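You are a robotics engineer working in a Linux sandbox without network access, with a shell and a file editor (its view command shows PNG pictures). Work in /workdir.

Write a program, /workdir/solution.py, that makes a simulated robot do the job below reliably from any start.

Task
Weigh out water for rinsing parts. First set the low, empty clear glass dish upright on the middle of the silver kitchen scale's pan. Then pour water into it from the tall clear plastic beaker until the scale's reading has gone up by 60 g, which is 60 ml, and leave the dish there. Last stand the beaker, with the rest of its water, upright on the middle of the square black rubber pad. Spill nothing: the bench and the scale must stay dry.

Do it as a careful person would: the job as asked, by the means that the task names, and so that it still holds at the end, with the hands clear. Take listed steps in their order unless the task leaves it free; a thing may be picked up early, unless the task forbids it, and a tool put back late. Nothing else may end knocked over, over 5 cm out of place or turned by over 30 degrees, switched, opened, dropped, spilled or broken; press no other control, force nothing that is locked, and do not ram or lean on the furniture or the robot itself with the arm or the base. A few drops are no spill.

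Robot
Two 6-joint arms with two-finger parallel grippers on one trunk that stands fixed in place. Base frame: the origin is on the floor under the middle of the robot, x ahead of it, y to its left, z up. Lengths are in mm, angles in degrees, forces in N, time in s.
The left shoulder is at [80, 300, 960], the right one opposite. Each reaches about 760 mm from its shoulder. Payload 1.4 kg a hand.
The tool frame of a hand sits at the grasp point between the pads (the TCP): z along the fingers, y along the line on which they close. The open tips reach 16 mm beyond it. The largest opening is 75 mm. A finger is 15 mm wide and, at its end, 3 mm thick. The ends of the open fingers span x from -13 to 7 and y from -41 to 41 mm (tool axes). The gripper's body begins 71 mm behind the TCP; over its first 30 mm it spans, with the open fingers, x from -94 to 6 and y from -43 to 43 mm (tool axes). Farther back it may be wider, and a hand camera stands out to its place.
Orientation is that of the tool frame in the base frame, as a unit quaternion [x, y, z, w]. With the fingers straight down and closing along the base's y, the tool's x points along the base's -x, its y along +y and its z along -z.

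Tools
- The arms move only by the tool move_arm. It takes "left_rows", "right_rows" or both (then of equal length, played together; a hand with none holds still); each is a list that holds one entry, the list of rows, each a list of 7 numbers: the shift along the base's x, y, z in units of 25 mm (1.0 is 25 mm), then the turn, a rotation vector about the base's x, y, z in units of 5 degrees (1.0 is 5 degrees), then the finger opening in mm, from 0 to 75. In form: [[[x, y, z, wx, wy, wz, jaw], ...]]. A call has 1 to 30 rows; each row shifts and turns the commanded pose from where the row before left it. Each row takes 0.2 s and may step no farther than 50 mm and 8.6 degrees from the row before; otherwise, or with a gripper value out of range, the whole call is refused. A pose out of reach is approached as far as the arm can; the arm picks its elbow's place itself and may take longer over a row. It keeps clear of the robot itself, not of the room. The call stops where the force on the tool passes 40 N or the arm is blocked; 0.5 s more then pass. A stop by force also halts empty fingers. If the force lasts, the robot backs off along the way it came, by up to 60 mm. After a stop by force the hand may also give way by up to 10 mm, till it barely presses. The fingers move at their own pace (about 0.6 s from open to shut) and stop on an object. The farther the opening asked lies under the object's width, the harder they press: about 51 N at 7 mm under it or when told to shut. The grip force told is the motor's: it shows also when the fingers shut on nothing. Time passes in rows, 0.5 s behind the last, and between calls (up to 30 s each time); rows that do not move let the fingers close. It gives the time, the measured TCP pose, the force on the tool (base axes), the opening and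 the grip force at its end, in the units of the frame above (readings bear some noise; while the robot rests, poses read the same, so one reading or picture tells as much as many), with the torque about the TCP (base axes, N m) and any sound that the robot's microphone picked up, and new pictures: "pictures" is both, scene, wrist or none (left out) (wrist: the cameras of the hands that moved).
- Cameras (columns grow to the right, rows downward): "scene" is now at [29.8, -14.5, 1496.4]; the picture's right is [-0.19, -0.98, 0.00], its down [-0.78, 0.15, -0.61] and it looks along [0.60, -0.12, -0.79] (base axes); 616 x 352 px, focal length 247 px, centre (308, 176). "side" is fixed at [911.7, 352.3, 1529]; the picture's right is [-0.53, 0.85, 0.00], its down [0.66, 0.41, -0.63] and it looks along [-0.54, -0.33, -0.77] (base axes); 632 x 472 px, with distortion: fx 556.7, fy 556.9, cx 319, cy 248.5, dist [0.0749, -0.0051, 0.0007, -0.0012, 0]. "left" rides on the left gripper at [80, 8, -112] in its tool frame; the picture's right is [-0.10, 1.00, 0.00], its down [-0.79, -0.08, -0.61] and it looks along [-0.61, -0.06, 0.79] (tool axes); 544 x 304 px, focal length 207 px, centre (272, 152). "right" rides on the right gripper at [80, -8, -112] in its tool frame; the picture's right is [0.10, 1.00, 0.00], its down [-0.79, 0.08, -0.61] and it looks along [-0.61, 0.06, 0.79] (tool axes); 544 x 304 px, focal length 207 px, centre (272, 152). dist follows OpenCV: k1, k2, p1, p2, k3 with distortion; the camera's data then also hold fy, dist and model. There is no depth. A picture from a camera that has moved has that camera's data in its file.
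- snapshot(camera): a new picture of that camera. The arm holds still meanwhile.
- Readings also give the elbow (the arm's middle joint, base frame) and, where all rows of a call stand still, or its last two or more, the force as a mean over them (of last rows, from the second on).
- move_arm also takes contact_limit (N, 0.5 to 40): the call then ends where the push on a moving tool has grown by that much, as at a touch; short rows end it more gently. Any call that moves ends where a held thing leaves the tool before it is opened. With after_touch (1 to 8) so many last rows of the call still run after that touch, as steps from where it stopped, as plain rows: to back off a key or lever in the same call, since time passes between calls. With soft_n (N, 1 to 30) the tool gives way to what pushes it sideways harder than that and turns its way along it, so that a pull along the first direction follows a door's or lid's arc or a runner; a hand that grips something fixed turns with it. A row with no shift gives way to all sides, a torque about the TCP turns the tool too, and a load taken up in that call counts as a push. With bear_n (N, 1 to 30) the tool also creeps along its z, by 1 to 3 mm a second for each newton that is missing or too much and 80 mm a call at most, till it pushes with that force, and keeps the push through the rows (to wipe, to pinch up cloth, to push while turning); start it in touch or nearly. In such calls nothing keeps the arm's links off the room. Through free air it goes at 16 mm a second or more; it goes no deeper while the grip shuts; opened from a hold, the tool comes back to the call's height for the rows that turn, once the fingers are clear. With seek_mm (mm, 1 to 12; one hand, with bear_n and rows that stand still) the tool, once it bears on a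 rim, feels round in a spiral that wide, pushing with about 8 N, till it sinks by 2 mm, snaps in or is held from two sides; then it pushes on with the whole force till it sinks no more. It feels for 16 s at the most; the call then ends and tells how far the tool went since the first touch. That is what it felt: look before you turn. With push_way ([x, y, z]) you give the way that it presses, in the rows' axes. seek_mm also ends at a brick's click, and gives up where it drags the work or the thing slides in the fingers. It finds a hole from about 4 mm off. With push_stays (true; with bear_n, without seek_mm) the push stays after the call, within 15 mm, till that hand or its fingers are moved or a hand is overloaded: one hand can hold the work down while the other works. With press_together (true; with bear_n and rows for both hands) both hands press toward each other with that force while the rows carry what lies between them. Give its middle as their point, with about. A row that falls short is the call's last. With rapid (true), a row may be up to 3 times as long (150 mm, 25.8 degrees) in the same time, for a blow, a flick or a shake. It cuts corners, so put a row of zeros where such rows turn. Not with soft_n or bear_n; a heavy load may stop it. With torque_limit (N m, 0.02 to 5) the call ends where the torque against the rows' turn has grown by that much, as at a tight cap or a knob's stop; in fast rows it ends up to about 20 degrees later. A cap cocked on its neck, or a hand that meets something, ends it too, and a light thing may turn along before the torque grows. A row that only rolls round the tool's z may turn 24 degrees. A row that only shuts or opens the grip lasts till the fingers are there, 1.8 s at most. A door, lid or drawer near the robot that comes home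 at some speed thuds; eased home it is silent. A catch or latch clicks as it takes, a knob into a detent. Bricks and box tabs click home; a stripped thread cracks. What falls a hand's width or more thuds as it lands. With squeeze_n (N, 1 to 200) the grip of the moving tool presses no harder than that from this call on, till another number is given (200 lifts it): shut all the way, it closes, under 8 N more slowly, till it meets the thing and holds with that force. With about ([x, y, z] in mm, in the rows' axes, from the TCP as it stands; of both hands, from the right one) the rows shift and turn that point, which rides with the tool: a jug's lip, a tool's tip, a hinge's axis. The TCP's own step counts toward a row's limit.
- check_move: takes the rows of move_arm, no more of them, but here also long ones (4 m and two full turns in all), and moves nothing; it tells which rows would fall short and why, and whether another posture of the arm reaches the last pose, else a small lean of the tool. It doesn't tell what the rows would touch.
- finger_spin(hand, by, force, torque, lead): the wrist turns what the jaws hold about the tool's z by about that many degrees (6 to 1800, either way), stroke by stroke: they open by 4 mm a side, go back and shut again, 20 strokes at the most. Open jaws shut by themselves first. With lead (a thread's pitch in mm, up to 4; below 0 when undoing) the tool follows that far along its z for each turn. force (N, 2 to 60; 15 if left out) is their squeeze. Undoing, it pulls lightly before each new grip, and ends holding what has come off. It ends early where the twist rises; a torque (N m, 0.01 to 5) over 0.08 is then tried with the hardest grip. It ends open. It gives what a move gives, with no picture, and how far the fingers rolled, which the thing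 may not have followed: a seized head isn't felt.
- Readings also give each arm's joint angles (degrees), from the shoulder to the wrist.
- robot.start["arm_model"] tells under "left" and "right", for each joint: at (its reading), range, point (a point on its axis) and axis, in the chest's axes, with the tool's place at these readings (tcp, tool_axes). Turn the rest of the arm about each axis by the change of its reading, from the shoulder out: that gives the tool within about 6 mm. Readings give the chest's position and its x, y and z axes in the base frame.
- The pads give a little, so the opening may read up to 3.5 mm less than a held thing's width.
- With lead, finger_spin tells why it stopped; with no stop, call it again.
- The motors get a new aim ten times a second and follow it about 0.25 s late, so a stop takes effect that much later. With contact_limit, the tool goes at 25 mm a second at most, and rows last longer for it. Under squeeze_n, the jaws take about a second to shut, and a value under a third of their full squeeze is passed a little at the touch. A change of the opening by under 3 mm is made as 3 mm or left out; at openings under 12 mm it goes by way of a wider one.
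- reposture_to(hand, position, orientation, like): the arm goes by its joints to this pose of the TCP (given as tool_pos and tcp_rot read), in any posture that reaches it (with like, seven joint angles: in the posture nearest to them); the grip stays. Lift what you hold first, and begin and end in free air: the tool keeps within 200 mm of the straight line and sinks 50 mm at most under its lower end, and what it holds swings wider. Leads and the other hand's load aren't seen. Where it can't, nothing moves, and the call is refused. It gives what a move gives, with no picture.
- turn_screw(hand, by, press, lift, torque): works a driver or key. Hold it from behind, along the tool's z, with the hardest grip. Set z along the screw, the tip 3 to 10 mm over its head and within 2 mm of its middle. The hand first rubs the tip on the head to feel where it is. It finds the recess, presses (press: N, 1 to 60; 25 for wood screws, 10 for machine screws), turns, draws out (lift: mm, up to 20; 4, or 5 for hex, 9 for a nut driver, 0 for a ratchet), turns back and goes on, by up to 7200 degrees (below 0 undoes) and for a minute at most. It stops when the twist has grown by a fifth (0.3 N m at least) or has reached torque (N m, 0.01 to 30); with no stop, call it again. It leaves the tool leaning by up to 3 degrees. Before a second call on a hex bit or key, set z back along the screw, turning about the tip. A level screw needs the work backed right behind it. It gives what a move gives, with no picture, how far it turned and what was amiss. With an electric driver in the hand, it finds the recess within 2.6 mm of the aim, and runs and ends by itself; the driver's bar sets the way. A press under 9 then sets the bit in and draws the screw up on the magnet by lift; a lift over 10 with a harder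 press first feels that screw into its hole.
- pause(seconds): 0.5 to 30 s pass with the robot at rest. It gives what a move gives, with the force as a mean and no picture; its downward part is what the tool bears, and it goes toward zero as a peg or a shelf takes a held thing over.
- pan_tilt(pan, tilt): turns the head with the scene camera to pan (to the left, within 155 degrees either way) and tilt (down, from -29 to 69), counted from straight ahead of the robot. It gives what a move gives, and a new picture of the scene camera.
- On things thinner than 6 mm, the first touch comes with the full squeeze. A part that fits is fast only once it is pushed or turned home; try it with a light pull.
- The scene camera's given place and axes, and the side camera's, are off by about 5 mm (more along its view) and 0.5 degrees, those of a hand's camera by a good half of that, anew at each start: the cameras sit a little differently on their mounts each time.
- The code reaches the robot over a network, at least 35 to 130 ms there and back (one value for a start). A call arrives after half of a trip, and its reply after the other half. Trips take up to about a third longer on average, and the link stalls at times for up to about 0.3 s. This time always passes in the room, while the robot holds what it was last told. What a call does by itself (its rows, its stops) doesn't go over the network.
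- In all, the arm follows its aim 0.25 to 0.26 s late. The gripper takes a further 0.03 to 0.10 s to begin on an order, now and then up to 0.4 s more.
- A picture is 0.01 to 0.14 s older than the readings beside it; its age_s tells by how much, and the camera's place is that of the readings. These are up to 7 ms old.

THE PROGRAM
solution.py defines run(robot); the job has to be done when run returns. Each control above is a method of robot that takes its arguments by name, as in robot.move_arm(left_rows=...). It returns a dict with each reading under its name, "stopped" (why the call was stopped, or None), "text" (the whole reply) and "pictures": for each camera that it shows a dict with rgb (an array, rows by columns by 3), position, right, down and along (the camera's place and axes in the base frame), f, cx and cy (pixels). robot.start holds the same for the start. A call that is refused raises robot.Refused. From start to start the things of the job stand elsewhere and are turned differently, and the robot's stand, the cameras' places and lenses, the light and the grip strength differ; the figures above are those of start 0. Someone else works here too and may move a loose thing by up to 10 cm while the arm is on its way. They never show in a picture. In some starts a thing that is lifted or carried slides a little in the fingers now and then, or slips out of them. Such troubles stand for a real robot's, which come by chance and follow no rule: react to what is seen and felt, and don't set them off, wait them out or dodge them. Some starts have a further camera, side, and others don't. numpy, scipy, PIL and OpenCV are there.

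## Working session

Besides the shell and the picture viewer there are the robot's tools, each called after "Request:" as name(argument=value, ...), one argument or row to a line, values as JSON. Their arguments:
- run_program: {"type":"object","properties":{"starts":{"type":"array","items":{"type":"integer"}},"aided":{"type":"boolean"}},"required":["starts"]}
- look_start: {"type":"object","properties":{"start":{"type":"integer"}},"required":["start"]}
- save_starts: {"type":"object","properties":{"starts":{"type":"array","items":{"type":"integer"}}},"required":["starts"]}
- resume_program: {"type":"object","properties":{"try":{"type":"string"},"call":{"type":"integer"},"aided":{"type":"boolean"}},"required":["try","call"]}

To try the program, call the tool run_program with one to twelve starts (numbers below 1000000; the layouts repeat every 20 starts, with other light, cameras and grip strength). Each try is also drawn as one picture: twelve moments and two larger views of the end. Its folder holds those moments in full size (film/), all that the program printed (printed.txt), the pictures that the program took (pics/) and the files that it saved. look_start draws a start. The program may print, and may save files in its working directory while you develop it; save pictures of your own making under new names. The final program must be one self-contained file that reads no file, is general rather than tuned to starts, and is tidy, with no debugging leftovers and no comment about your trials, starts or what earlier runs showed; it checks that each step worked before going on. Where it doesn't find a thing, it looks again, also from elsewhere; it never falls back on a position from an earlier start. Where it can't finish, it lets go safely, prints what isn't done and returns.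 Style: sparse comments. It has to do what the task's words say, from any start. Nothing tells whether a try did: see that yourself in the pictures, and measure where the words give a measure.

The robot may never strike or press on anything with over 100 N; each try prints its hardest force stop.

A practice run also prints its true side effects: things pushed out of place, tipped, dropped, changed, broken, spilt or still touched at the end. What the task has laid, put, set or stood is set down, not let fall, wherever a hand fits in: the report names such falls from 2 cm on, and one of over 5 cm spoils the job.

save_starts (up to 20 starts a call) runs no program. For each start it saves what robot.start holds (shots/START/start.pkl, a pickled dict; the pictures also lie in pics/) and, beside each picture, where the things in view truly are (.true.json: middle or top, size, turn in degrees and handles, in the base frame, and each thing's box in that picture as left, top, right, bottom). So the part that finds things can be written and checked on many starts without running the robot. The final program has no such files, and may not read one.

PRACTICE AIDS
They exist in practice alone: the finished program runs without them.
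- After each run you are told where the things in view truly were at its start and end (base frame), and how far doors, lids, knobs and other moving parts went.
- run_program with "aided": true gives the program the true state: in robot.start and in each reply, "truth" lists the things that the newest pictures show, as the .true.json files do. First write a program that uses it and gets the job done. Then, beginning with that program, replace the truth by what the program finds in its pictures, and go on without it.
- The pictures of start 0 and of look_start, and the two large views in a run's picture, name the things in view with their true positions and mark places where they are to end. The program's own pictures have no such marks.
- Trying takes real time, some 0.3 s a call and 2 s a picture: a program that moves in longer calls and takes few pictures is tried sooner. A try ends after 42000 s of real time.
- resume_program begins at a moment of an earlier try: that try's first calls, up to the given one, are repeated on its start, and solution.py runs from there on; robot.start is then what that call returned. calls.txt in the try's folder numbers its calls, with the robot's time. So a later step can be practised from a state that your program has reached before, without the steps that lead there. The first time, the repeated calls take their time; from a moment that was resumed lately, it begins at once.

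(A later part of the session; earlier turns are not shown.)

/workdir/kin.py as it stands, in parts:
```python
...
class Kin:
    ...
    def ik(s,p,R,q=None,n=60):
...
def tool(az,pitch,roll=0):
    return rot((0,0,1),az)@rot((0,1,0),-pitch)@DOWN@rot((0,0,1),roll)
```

```bash
cd /workdir; ls runs/002_start0 runs/002_start0/*/ | head -70; head -c 6000 runs/002_start0/printed.txt | tail -c 4300; cat runs/002_start0/calls.txt | cut -c1-200
```

```text
runs/002_start0:
calls.txt
film
film.png
log.pkl
pics
printed.txt
solution.py

runs/002_start0/film/:
00_0s.png
01_5s.png
02_5s.png
03_7s.png
04_7s.png
05_12s.png
06_12s.png
07_18s.png
08_18s.png
09_24s.png
10_24s.png
11_24s.png

runs/002_start0/pics/:
000_left.json
000_left.png
000_right.json
000_right.png
000_scene.json
000_scene.png
000_side.json
000_side.png
006_scene.json
006_scene.png
007_left.json
007_left.png
008_left.json
008_left.png
009_left.json
009_left.png
010_left.json
010_left.png
012_left.json
012_left.png
013_left.json
013_left.png
014_right.json
014_right.png
016_right.json
016_right.png
017_right.json
017_right.png
018_right.json
018_right.png
019_right.json
019_right.png
[{'name': 'glass rinsing dish', 'centre': [640.0, -80.0, 790.0], 'size': [92.0, 92.0, 60.0], 'yaw': -1.0, 'tilt': 0, 'foot_top_z': [760.0, 820.0]}, {'name': 'kitchen scale pan', 'top': [638.0, 80.0, 778.0], 'size': [146.0, 140.0], 'yaw': -90.0}, {'name': 'plastic water beaker', 'centre': [496.0, -227.0, 808.0], 'size': [64.0, 62.0, 95.0], 'yaw': 3.0, 'tilt': 0, 'foot_top_z': [760.0, 855.0]}, {'name': 'black rubber pad', 'centre': [510.0, -100.0, 760.0], 'size': [150.0, 156.0, 1.0], 'yaw': 180.0, 'tilt': 0, 'foot_top_z': [760.0, 761.0]}, {'name': 'steel parts dish', 'centre': [590.0, 320.0, 781.0], 'size': [150.0, 146.0, 42.0], 'yaw': 180.0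, 'tilt': 0, 'foot_top_z': [760.0, 802.0]}, {'name': 'kitchen scale tare button', 'centre': [534.0, 25.0, 779.0], 'handles': [[534.0, 25.0, 781.0]], 'moves': 'slides', 'axis': [0.0, 0.0, -1.0], 'now': -0.0, 'shut_open': [0.0, 2.0]}, {'name': 'masking tape', 'centre': [570.0, 550.0, 772.0], 'size': [112.0, 112.0, 25.0], 'yaw': 180.0, 'tilt': 0, 'foot_top_z': [760.0, 785.0]}]
away left t 1.2 cmd [ 330.  380. 1030.] err [-2.4 -2.1  0.1] [ 0.3 -0.2  0.1] F [-4.9, -2.2, -3.4] w 75.1 0.0
hold left t 2.0 cmd [ 330.  380. 1030.] err [-2.3 -2.   0.1] [ 0.3 -0.3  0.1] F [-4.3, -2.2, -2.1] w 75.1 0.0
hold left t 3.3 cmd [ 330.  380. 1030.] err [-2.2 -2.   0.1] [ 0.3 -0.3  0.1] F [-3.0, -2.0, -2.0] w 75.1 0.1
clock: 3.3
left_tool_pos: [327.8, 378.0, 1030.1]
left_tcp_rot: [-0.001, 1.0, 0.003, 0.003]
left_ft_force: [-3.0, -2.0, -2.0]
left_mean force: [-3.53, -1.68, -2.36]
left_ft_torque: [0.03, 0.02, 0.02]
left_gripper_width: 75.1
left_grasp_force: 0.1
left_joint angles: [-14.0, 11.6, 0.0, 80.2, 87.8, 90.2, -13.8]
left_elbow: [131.0, 318.0, 1218.9]
right_tool_pos: [287.4, -165.3, 1031.8]
right_tcp_rot: [-0.001, 1.0, 0.002, -0.005]
right_ft_force: [-0.3, -0.7, 0.5]
right_mean force: [0.41, 0.08, -0.03]
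right_ft_torque: [0.01, -0.03, 0.0]
right_gripper_width: 75.1
right_grasp_force: 0.0
right_joint angles: [26.2, 8.2, 0.0, 84.1, 88.2, 89.6, 26.1]
right_elbow: [111.8, -275.0, 1221.0]
left joints allow a turn about the tool's z of: [0.0, 0.0]
chest position: [-0.1, -0.3, 960.0]
chest axes: [[1.0, 0.0, 0.0], [0.0, 1.0, 0.0], [0.0, 0.0, 1.0]]
head pan, tilt: [-10.8, 52.2]
away right t 5.3 cmd [ 330. -420. 1030.] err [-5.3 24.6 -1.5] [-0.3  0.  -0.1] F [-3.3, 0.4, -3.6] w 75.1 0.1
clock: 6.6
left_tool_pos: [327.9, 378.1, 1030.2]
left_tcp_rot: [-0.001, 1.0, 0.003, 0.003]
left_ft_force: [-2.8, -0.8, -3.8]
left_ft_torque: [0.04, -0.02, 0.05]
left_gripper_width: 75.1
left_grasp_force: 0.2
left_joint angles: [-14.0, 11.6, 0.0, 80.2, 87.8, 90.2, -13.8]
left_elbow: [131.0, 318.0, 1218.9]
right_tool_pos: [324.6, -395.6, 1028.5]
right_tcp_rot: [0.001, 1.0, -0.003, 0.0]
right_ft_force: [-3.1, 1.4, -1.5]
right_ft_torque: [0.03, 0.02, -0.03]
right_gripper_width: 75.1
right_grasp_force: 0.0
right_joint angles: [-17.1, 12.1, 0.0, 80.0, 87.8, 90.3, -17.0]
right_elbow: [132.2, -321.9, 1217.9]
chest position: [-0.1, -0.3, 960.0]
chest axes: [[1.0, 0.0, 0.0], [0.0, 1.0, 0.0], [0.0, 0.0, 1.0]]
head pan, tilt: [0.1, 50.0]
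l1 left t 8.6 cmd [470. 200. 950.] err [-5.1 10.1  6.1] [-0.2 -0.6  0.6] F [-11.7, 3.5, -3.6] w 75.1 0.2
l2 left t 10.0 cmd [480. 130. 900.] err [-5.1  8.7  7.3] [-0.4 -0.7  0.9] F [5.8, -2.2, 2.2] w 75.1 0.0
l3 left t 11.0 cmd [500.  40. 950.] err [-19.3  68.2 -27.2] [2.5 5.  3.8] F [-0.8, 0.6, 0.7] w 75.1 0.1
l4 left t 12.4 cmd [570.   0. 900.] err [-19.3  68.2 -34.5] [2.3 6.5 3.9] F [13.0, -5.5, 0.7] w 75.1 0.0
l5 left t 14.2 cmd [480. 200. 850.] err [-22.   63.4 -35.5] [3.5 5.2 4.2] F [3.1, -1.0, -0.7] w 75.1 0.0
away left t 16.5 cmd [ 330.  380. 1030.] err [-21.7  64.4 -34.2] [-0.1  6.5  3.8] F [-0.9, 0.0, -2.4] w 75.1 0.1
r1 right t 18.5 cmd [ 470. -230.  970.] err [-21.1   3.2   3.5] [ 0.2 -0.4 -0.8] F [-6.0, -1.4, -3.0] w 75.1 0.0
r2 right t 19.8 cmd [ 450. -230.  930.] err [-17.9   5.1  -2.6] [ 0.2  0.1 -1. ] F [8.7, 0.6, 0.7] w 75.1 0.0
r3 right t 21.2 cmd [ 540. -150.  930.] err [-19.2   3.3   2.3] [ 0.2 -0.7 -1.5] F [-12.1, -4.7, -4.2] w 75.1 0.1
r4 right t 22.6 cmd [ 420. -240.  930.] err [-16.3   8.5   0. ] [ 0.3 -0.2 -0.5] F [4.1, -0.2, 1.1] w 75.1 0.0
r5 right t 24.0 cmd [ 420. -240.  880.] err [-18.    7.5   0. ] [ 1.  -0.2 -0.4] F [4.0, 0.3, 0.8] w 75.1 0.0
1 1.2 s move_arm
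2 2.0 s move_arm
3 3.3 s move_arm
4 5.3 s move_arm
5 6.6 s pan_tilt
6 8.6 s move_arm
7 10.0 s move_arm
8 11.0 s move_arm
9 12.4 s move_arm
10 14.2 s move_arm
11 16.5 s move_arm
12 18.5 s move_arm
13 19.8 s move_arm
14 21.2 s move_arm
15 22.6 s move_arm
16 24.0 s move_arm
```

View /workdir/runs/002_start0/film.png

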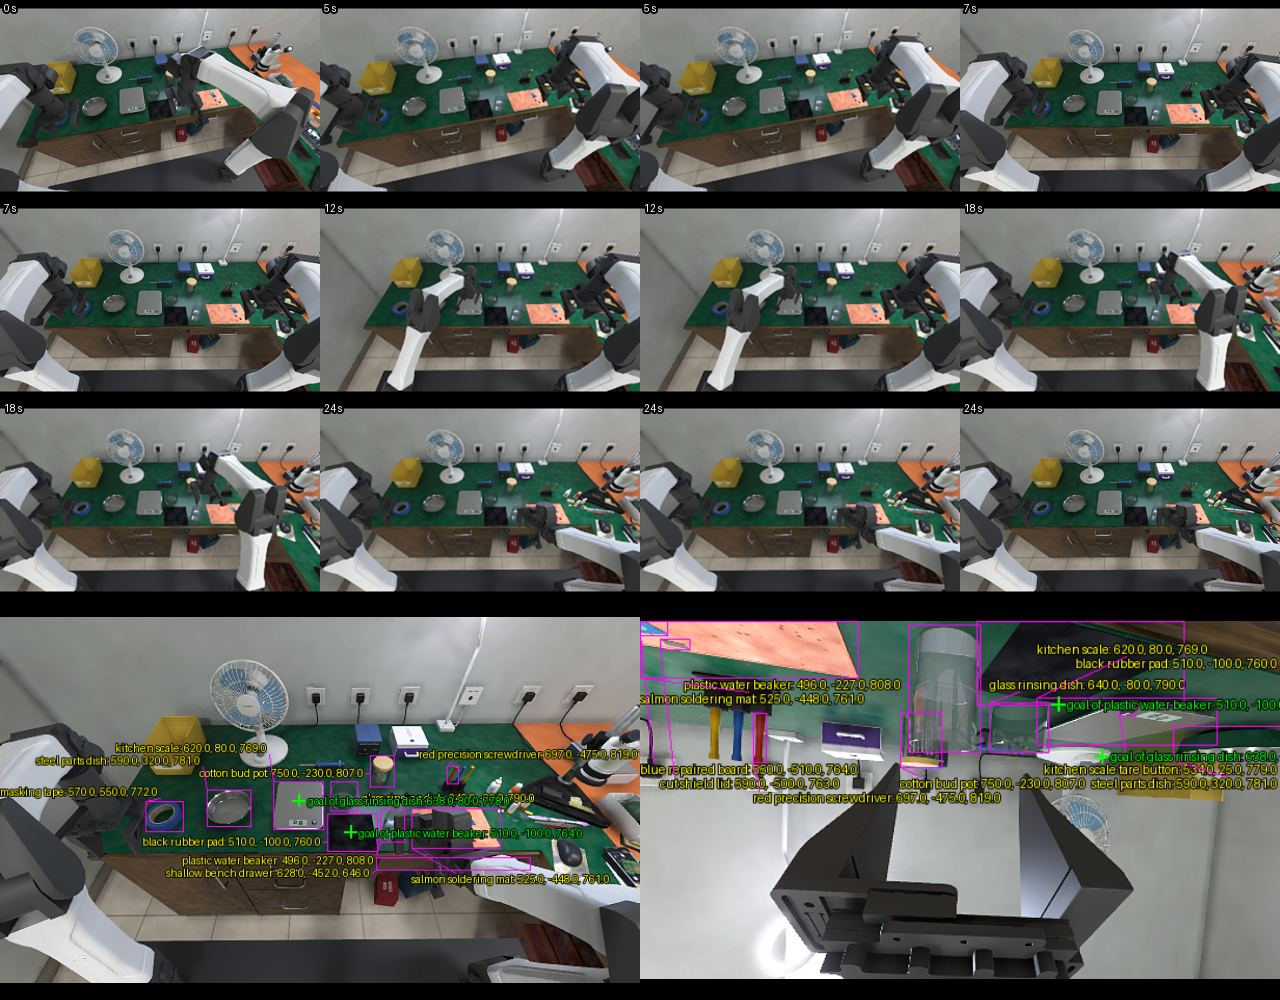

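```bash
cd /workdir; cat > show.py <<'E'
import pickle,sys
st,LOG=pickle.load(open(sys.argv[1]+'/log.pkl','rb'))
skip=('left_','right_','chest','head','clock')
for tag,side,cp,cR,r in LOG:
    print(tag,side,r['clock'],r.get(side+'_joint angles'),[l for l in r['text'].split('\n') if not l.startswith(skip)],r['stopped'])
print(list(LOG[0][4].keys()))
E
python3 show.py runs/002_start0; cat > mp.py <<'E'
import sys,cv2,numpy as np
out=sys.argv[1]; nc=int(sys.argv[2]); sc=float(sys.argv[3]); ims=[]
for f in sys.argv[4:]:
    im=cv2.imread(f); im=cv2.resize(im,None,fx=sc,fy=sc,interpolation=cv2.INTER_CUBIC); cv2.putText(im,f.split('/')[-1][:-4],(5,15),0,0.5,(0,255,255),1); ims.append(im)
h=max(i.shape[0] for i in ims); w=max(i.shape[1] for i in ims)
ims=[np.pad(i,((0,h-i.shape[0]),(0,w-i.shape[1]),(0,0))) for i in ims]
while len(ims)%nc: ims.append(ims[0]*0)
cv2.imwrite(out,np.vstack([np.hstack(ims[i:i+nc]) for i in range(0,len(ims),nc)]))
E
P=runs/002_start0/pics; python3 mp.py v/a.png 3 1.15 $P/00[6789]*.png $P/01*.png
```

```text
away left 1.2 [-14.0, 11.6, 0.0, 80.2, 87.9, 90.2, -13.9] ["left joints allow a turn about the tool's z of: [0.0, 0.0]"] None
hold left 2.0 [-14.0, 11.6, 0.0, 80.2, 87.8, 90.2, -13.8] ["left joints allow a turn about the tool's z of: [0.0, 0.0]"] None
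hold left 3.3 [-14.0, 11.6, 0.0, 80.2, 87.8, 90.2, -13.8] ["left joints allow a turn about the tool's z of: [0.0, 0.0]"] None
away right 5.3 [-17.0, 12.1, 0.0, 80.0, 87.8, 90.3, -16.9] ['right hand out of reach, approached as far as the arm can: row 7 (row 7: joint 4 at its end (1 is at the shoulder); short by 25.0 mm and 0.0 degrees)', "right joints allow a turn about the tool's z of: [140.0, -100.0]"] None
scene scene 6.6 None [] None
l1 left 8.6 [12.7, 45.9, 0.0, 45.7, 87.8, 90.0, -1.7] ['left hand out of reach, approached as far as the arm can: row 7 (row 7: joint 4 at its end (1 is at the shoulder); short by 11.0 mm and 1.0 degrees)', "left joints allow a turn about the tool's z of: [120.0, -120.0]"] None
l2 left 10.0 [21.4, 55.0, 0.0, 40.4, 83.8, 89.8, -2.6] ["left joints allow a turn about the tool's z of: [120.0, -120.0]"] None
l3 left 11.0 [24.6, 58.5, 0.0, 29.7, 87.4, 89.8, -1.5] ['left hand out of reach, approached as far as the arm can: row 2 (row 2: joint 4 at its end (1 is at the shoulder); short by 34.0 mm and 3.0 degrees)', "left joints allow a turn about the tool's z of: [120.0, -120.0]"] None
l4 left 12.4 [24.9, 55.0, 0.0, 50.4, 51.4, 88.5, -0.7] ["left joints allow a turn about the tool's z of: [120.0, -120.0]"] None
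l5 left 14.2 [7.3, 41.2, 0.0, 86.2, 49.5, 87.8, -28.4] ["left joints allow a turn about the tool's z of: [90.0, -150.0]"] None
away left 16.5 [-25.5, 17.8, 0.0, 81.8, 86.4, 92.5, -21.6] ["left joints allow a turn about the tool's z of: [100.0, -150.0]"] None
r1 right 18.5 [10.5, 40.3, 0.0, 51.5, 87.7, 89.9, 1.3] ['right hand out of reach, approached as far as the arm can: row 7 (row 7: joint 4 at its end (1 is at the shoulder); short by 23.0 mm and 1.0 degrees)', "right joints allow a turn about the tool's z of: [120.0, -120.0]"] None
r2 right 19.8 [11.2, 24.9, 0.0, 85.2, 60.0, 90.1, 2.2] ["right joints allow a turn about the tool's z of: [120.0, -120.0]"] None
r3 right 21.2 [18.4, 47.1, 0.0, 48.5, 68.7, 89.9, -0.1] ["right joints allow a turn about the tool's z of: [120.0, -120.0]"] None
r4 right 22.6 [11.4, 0.7, 0.0, 117.9, 31.1, 90.7, 1.8] ["right joints allow a turn about the tool's z of: [120.0, -120.0]"] None
r5 right 24.0 [11.3, -5.9, 0.0, 147.6, -12.1, 90.7, 1.8] ["right joints allow a turn about the tool's z of: [120.0, -120.0]"] None
['stopped', 'text', 'clock', 'left_tool_pos', 'left_tcp_rot', 'left_ft_force', 'left_ft_torque', 'left_gripper_width', 'left_grasp_force', 'left_joint angles', 'left_elbow', 'right_tool_pos', 'right_tcp_rot', 'right_ft_force', 'right_ft_torque', 'right_gripper_width', 'right_grasp_force', 'right_joint angles', 'right_elbow', "left joints allow a turn about the tool's z of", 'chest position', 'chest axes', 'head pan, tilt', 'truth', 'pictures']
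```

View /workdir/v/a.png

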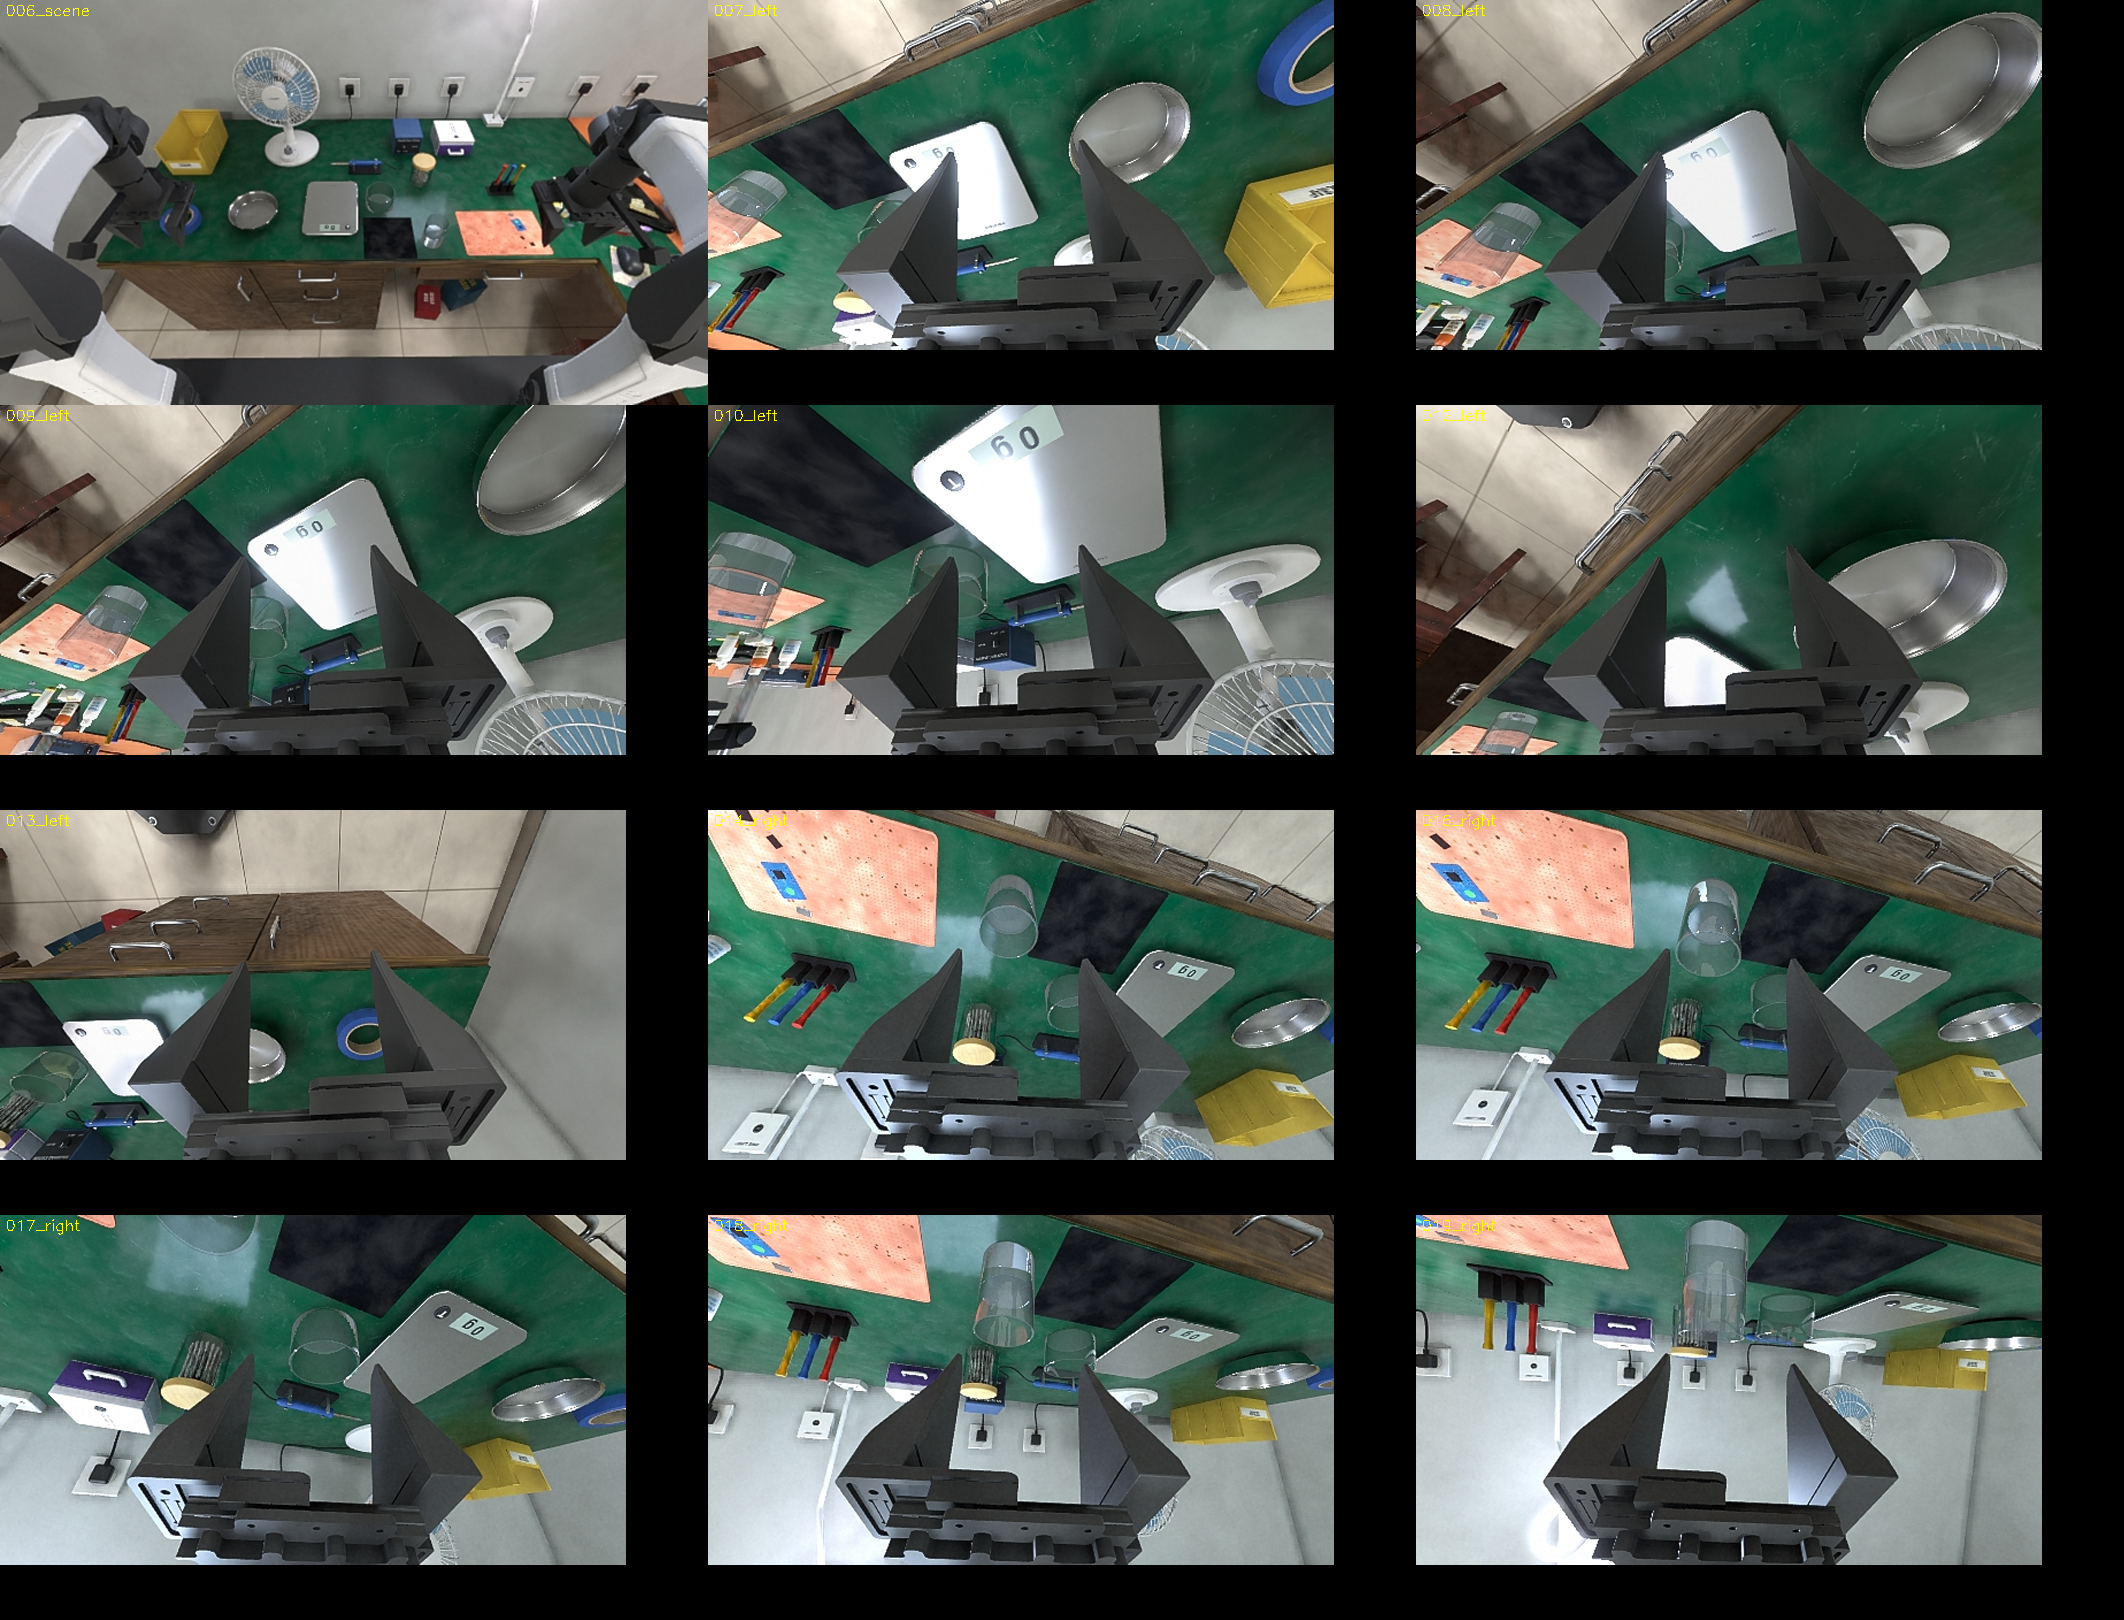

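```bash
cd /workdir; cat > ov.py <<'E'
import pickle,sys,numpy as np,cv2
def proj(c,P):
    d=np.asarray(P,float)-c['position']; z=d@c['along']
    return np.stack([c['cx']+c['f']*(d@c['right'])/z,c['cy']+c['f']*(d@c['down'])/z],-1),z
def rrect(cx,cy,z,a,b,r,yaw=0,n=8):
    P=[]
    for k,(sx,sy) in enumerate([(1,1),(-1,1),(-1,-1),(1,-1)]):
        for t in np.linspace(0,90,n):
            t=np.radians(t+90*k); P.append([sx*(a/2-r)+r*np.cos(t),sy*(b/2-r)+r*np.sin(t)])
    P=np.array(P); c,s=np.cos(np.radians(yaw)),np.sin(np.radians(yaw)); P=P@np.array([[c,s],[-s,c]])+[cx,cy]
    return np.c_[P,np.full(len(P),z)]
def circ(x,y,z,r,n=48):
    t=np.linspace(0,2*np.pi,n); return np.c_[x+r*np.cos(t),y+r*np.sin(t),np.full(n,z)]
def draw(im,c,P,sc=1,col=(255,0,255)):
    u,z=proj(c,P)
    if z.min()>10: cv2.polylines(im,[np.round(((u+0.0)*sc-0.5)*16).astype(np.int32)],True,col,1,cv2.LINE_AA,4)
def models(T):
    M=[]
    p=T['kitchen scale pan']['top']; M.append(rrect(p[0]-18,p[1],778,220,170,20))
    p=T['black rubber pad']; M.append(rrect(*p['centre'][:2],761,150,156,0.1,p['yaw']))
    p=T['glass rinsing dish']; M+=[circ(*p['centre'][:2],z,46) for z in p['foot_top_z']]
    p=T['plastic water beaker']; M+=[circ(*p['centre'][:2],z,31) for z in p['foot_top_z']]
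    return M
if __name__=='__main__':
    st,LOG=pickle.load(open(sys.argv[1]+'/log.pkl','rb'))
    T={t['name']:t for t in st['truth']}; ims=[]
    for tag,side,cp,cR,r in LOG:
        if tag in sys.argv[2:]:
            for n,c in r['pictures'].items():
                im=cv2.resize(c['rgb'][:304,:544],None,fx=1.5,fy=1.5,interpolation=cv2.INTER_CUBIC)
                for P in models(T): draw(im,c,P,1.5)
                ims.append(im); print(r['truth'][0])
    cv2.imwrite('v/a.png',np.vstack([np.hstack(ims[i:i+2]) for i in range(0,len(ims),2)])[...,::-1])
E
python3 ov.py runs/002_start0 scene l3 l4 r1 r3 r4
```

```text
{'name': 'glass rinsing dish', 'centre': [640.0, -80.0, 790.0], 'size': [92.0, 92.0, 60.0], 'yaw': -1.0, 'tilt': 0, 'foot_top_z': [760.0, 820.0]}
{'name': 'glass rinsing dish', 'centre': [640.0, -80.0, 790.0], 'size': [92.0, 92.0, 60.0], 'yaw': -1.0, 'tilt': 0, 'foot_top_z': [760.0, 820.0]}
{'name': 'glass rinsing dish', 'centre': [640.0, -80.0, 790.0], 'size': [92.0, 92.0, 60.0], 'yaw': -1.0, 'tilt': 0, 'foot_top_z': [760.0, 820.0]}
{'name': 'glass rinsing dish', 'centre': [640.0, -80.0, 790.0], 'size': [92.0, 92.0, 60.0], 'yaw': -1.0, 'tilt': 0, 'foot_top_z': [760.0, 820.0]}
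{'name': 'glass rinsing dish', 'centre': [640.0, -80.0, 790.0], 'size': [92.0, 92.0, 60.0], 'yaw': -1.0, 'tilt': 0, 'foot_top_z': [760.0, 820.0]}
{'name': 'glass rinsing dish', 'centre': [640.0, -80.0, 790.0], 'size': [92.0, 92.0, 60.0], 'yaw': -1.0, 'tilt': 0, 'foot_top_z': [760.0, 820.0]}
```

View /workdir/v/a.png

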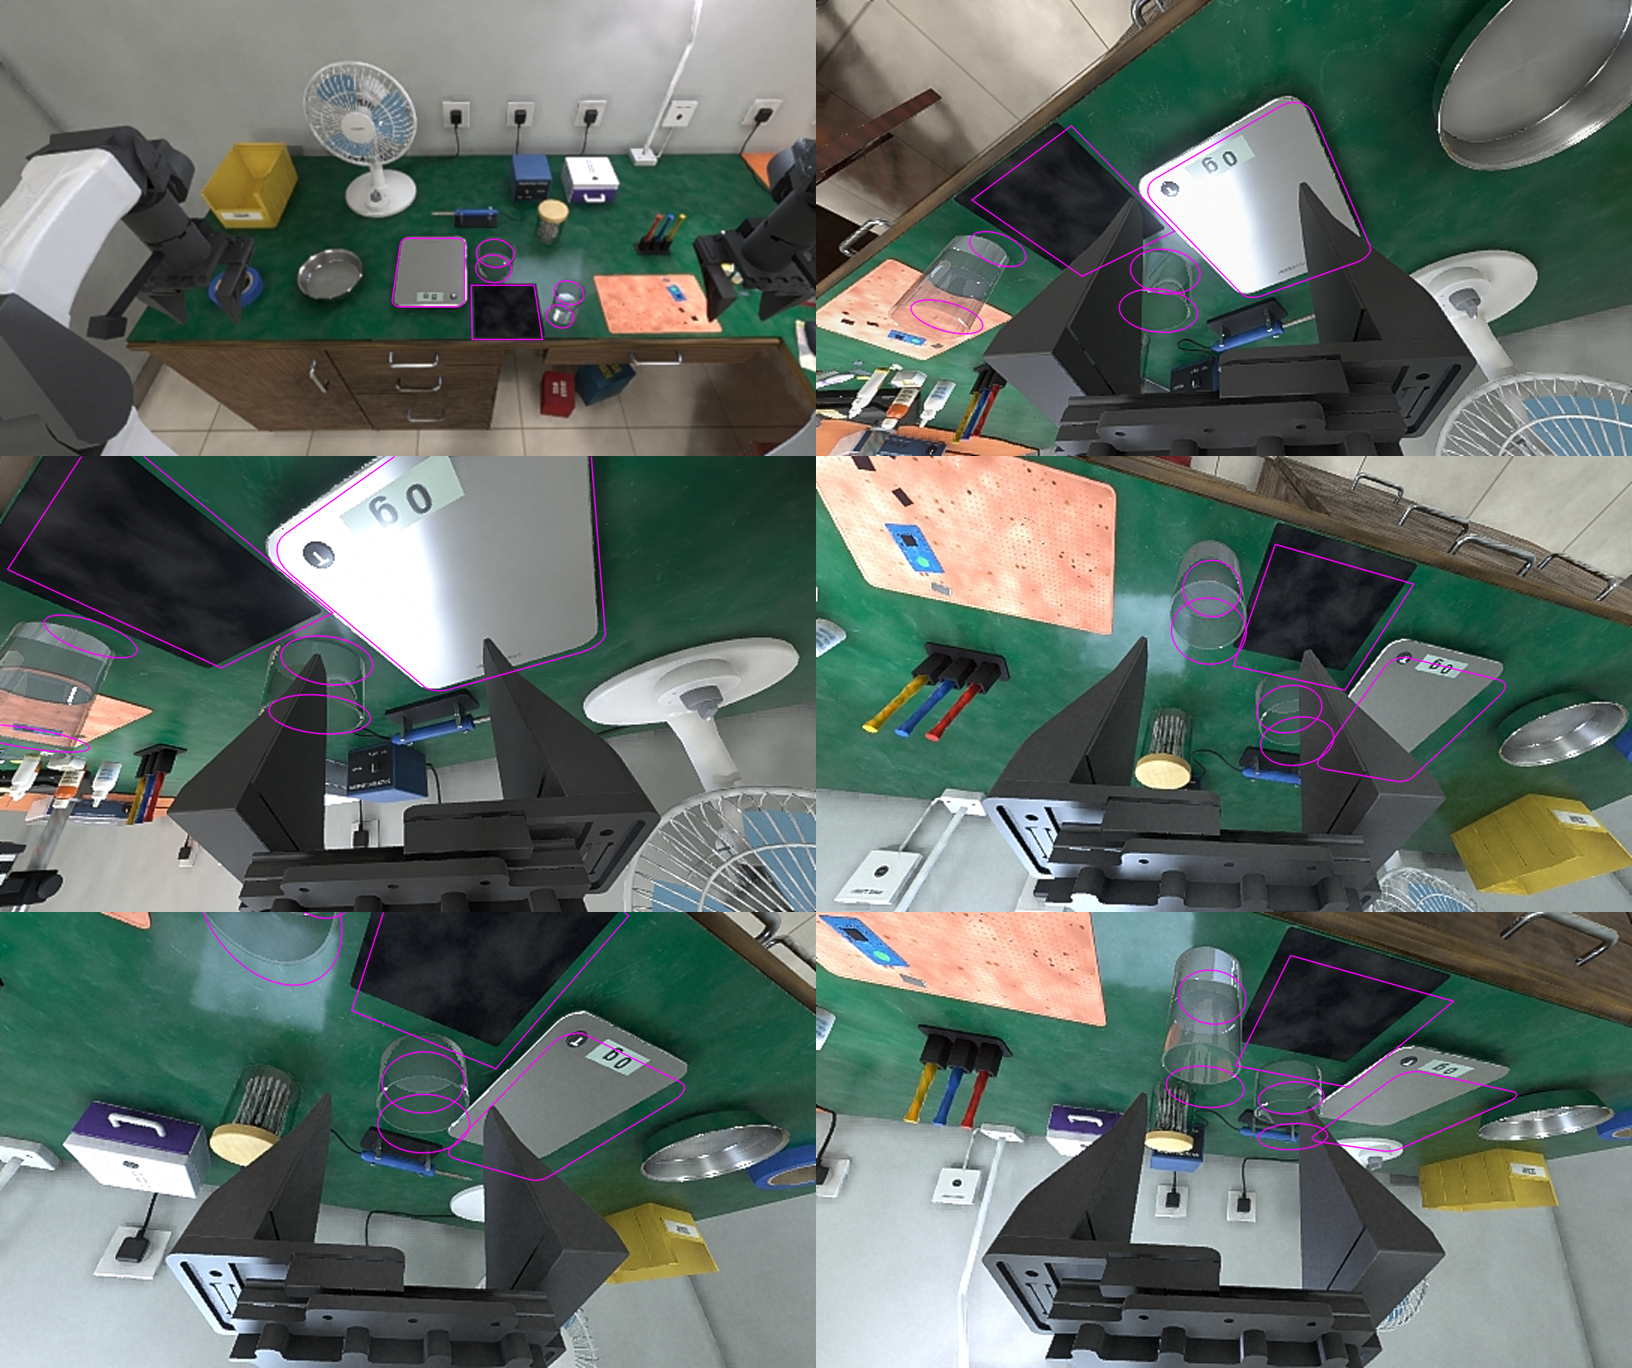

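```bash
cd /workdir; cat > base.py <<'E'

import time
LOG=[]
def rv(R): return np.degrees(Rot.from_matrix(R).as_rotvec())
def fromrv(w): return Rot.from_rotvec(np.radians(w)).as_matrix()
class Arm:
    def __init__(s,robot,side):
        s.robot=robot; s.side=side; s.kin=Kin(robot.start,side); s.read(robot.start); s.jaw=75.
        s.base=np.array([60,300 if side=='left' else -300])
    def read(s,r):
        s.p=np.array(r[s.side+'_tool_pos']); s.R=Rot.from_quat(r[s.side+'_tcp_rot']).as_matrix(); s.last=r
        s.q=np.array(r[s.side+'_joint angles'])[[0,1,3,4,5,6]]
    def az(s,p): return np.degrees(np.arctan2(p[1]-s.base[1],p[0]-s.base[0]))
    def rows(s,p,R,step=40,turn=7,n=1):
        dp=np.array(p,float)-s.p; w=rv(R@s.R.T)
        n=int(max(n,np.ceil(np.linalg.norm(dp)/step),np.ceil(np.linalg.norm(w)/turn)))
        return [[*map(float,dp/n/25),*map(float,w/n/5),float(s.jaw)]]*n
    def send(s,rows,tag='',tp=None,tR=None,**kw):
        kw.setdefault('pictures','none')
        for i in range(0,len(rows),30):
            r=s.robot.move_arm(**{s.side+'_rows':[rows[i:i+30]]},**kw); s.read(r)
            ex=[l for l in r['text'].split('\n') if not l.startswith(('left_','right_','chest','head','clock','left joints','right joints'))]
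            if ex: print('   ',ex)
            if r['stopped']: print('STOPPED',r['stopped']); break
        print(tag,s.side,'t',r['clock'],'p',s.p.round(1),*(('err',(s.p-tp).round(1),rv(s.R@tR.T).round(1)) if tp is not None else ()),'F',r[s.side+'_ft_force'],'w',r[s.side+'_gripper_width'],r[s.side+'_grasp_force'])
        LOG.append((tag,s.side,tp,tR,r))
        return r
    def go(s,p,R,tag='',step=40,turn=7,n=1,**kw):
        p=np.array(p,float)
        q,e=s.kin.ik(p,R,s.q)
        if e>1: print(tag,'UNREACHABLE',e); return None
        return s.send(s.rows(p,R,step,turn,n),tag,p,R,**kw)
    def hold(s,n=1,tag='hold',**kw):
        return s.send([[0,0,0,0,0,0,float(s.jaw)]]*n,tag,**kw)
def snap(robot,cam,tag=''):
    r=robot.snapshot(camera=cam); LOG.append((tag,cam,None,None,r)); return r
def truth(r):
    return {t['name']:t for t in r.get('truth',[])}
def dump(robot):
    pickle.dump((robot.start,LOG),open('log.pkl','wb'))
E
cat > e1.py <<'E'
def run(robot):
    np.set_printoptions(precision=1,suppress=True)
    L=Arm(robot,'left'); Rr=Arm(robot,'right')
    T=truth(robot.start)
    try:
        L.go([330,380,1020],tool(10,10),'away')
        Rr.go([330,-420,1020],tool(-15,10),'away')
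        r=robot.pan_tilt(pan=0,tilt=50); LOG.append(('scene','scene',None,None,r)); T.update(truth(r))
        pan=np.array(T['kitchen scale pan']['top']); dish=np.array(T['glass rinsing dish']['centre']); bk=np.array(T['plastic water beaker']['centre'])
        def look(A,tag,p,daz,pitch,roll=0):
            r=A.go(p,tool(A.az(p)+daz,pitch,roll),tag)
            snap(robot,A.side,tag)
        x,y=pan[:2]
        look(L,'l1',[x-130,y+20,960],0,20)
        look(L,'l2',[x-130,y-50,920],15,20)
        look(L,'l3',[x-60,y-100,960],0,40)
        look(L,'l4',[x-20,y-130,920],0,52)
        look(L,'l5',[x-20,y,920],-15,40,20)
        look(L,'l6',[x-100,y,900],20,20,-20)
        look(L,'l1',[x-130,y+20,960],0,20)
        L.go([330,380,1020],tool(10,10),'away')
        look(Rr,'r1',[x-160,y-300,980],0,15)
        look(Rr,'r2',[x-200,y-300,930],0,35)
        look(Rr,'r3',[x-200,y-280,930],10,50)
        look(Rr,'r4',[x-80,y-200,960],0,35)
        look(Rr,'r5',[x-50,y-100,930],0,55)
        look(Rr,'r6',[x-50,y-100,930],0,55,-35)
        look(Rr,'r7',[x-50,y-100,930],0,55,-70)
        look(Rr,'r4',[x-80,y-200,960],0,35)
        look(Rr,'r1',[x-160,y-300,980],0,15)
    finally:
        dump(robot)
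E
cat kin.py base.py e1.py > solution.py
```

```text
(no output)
```

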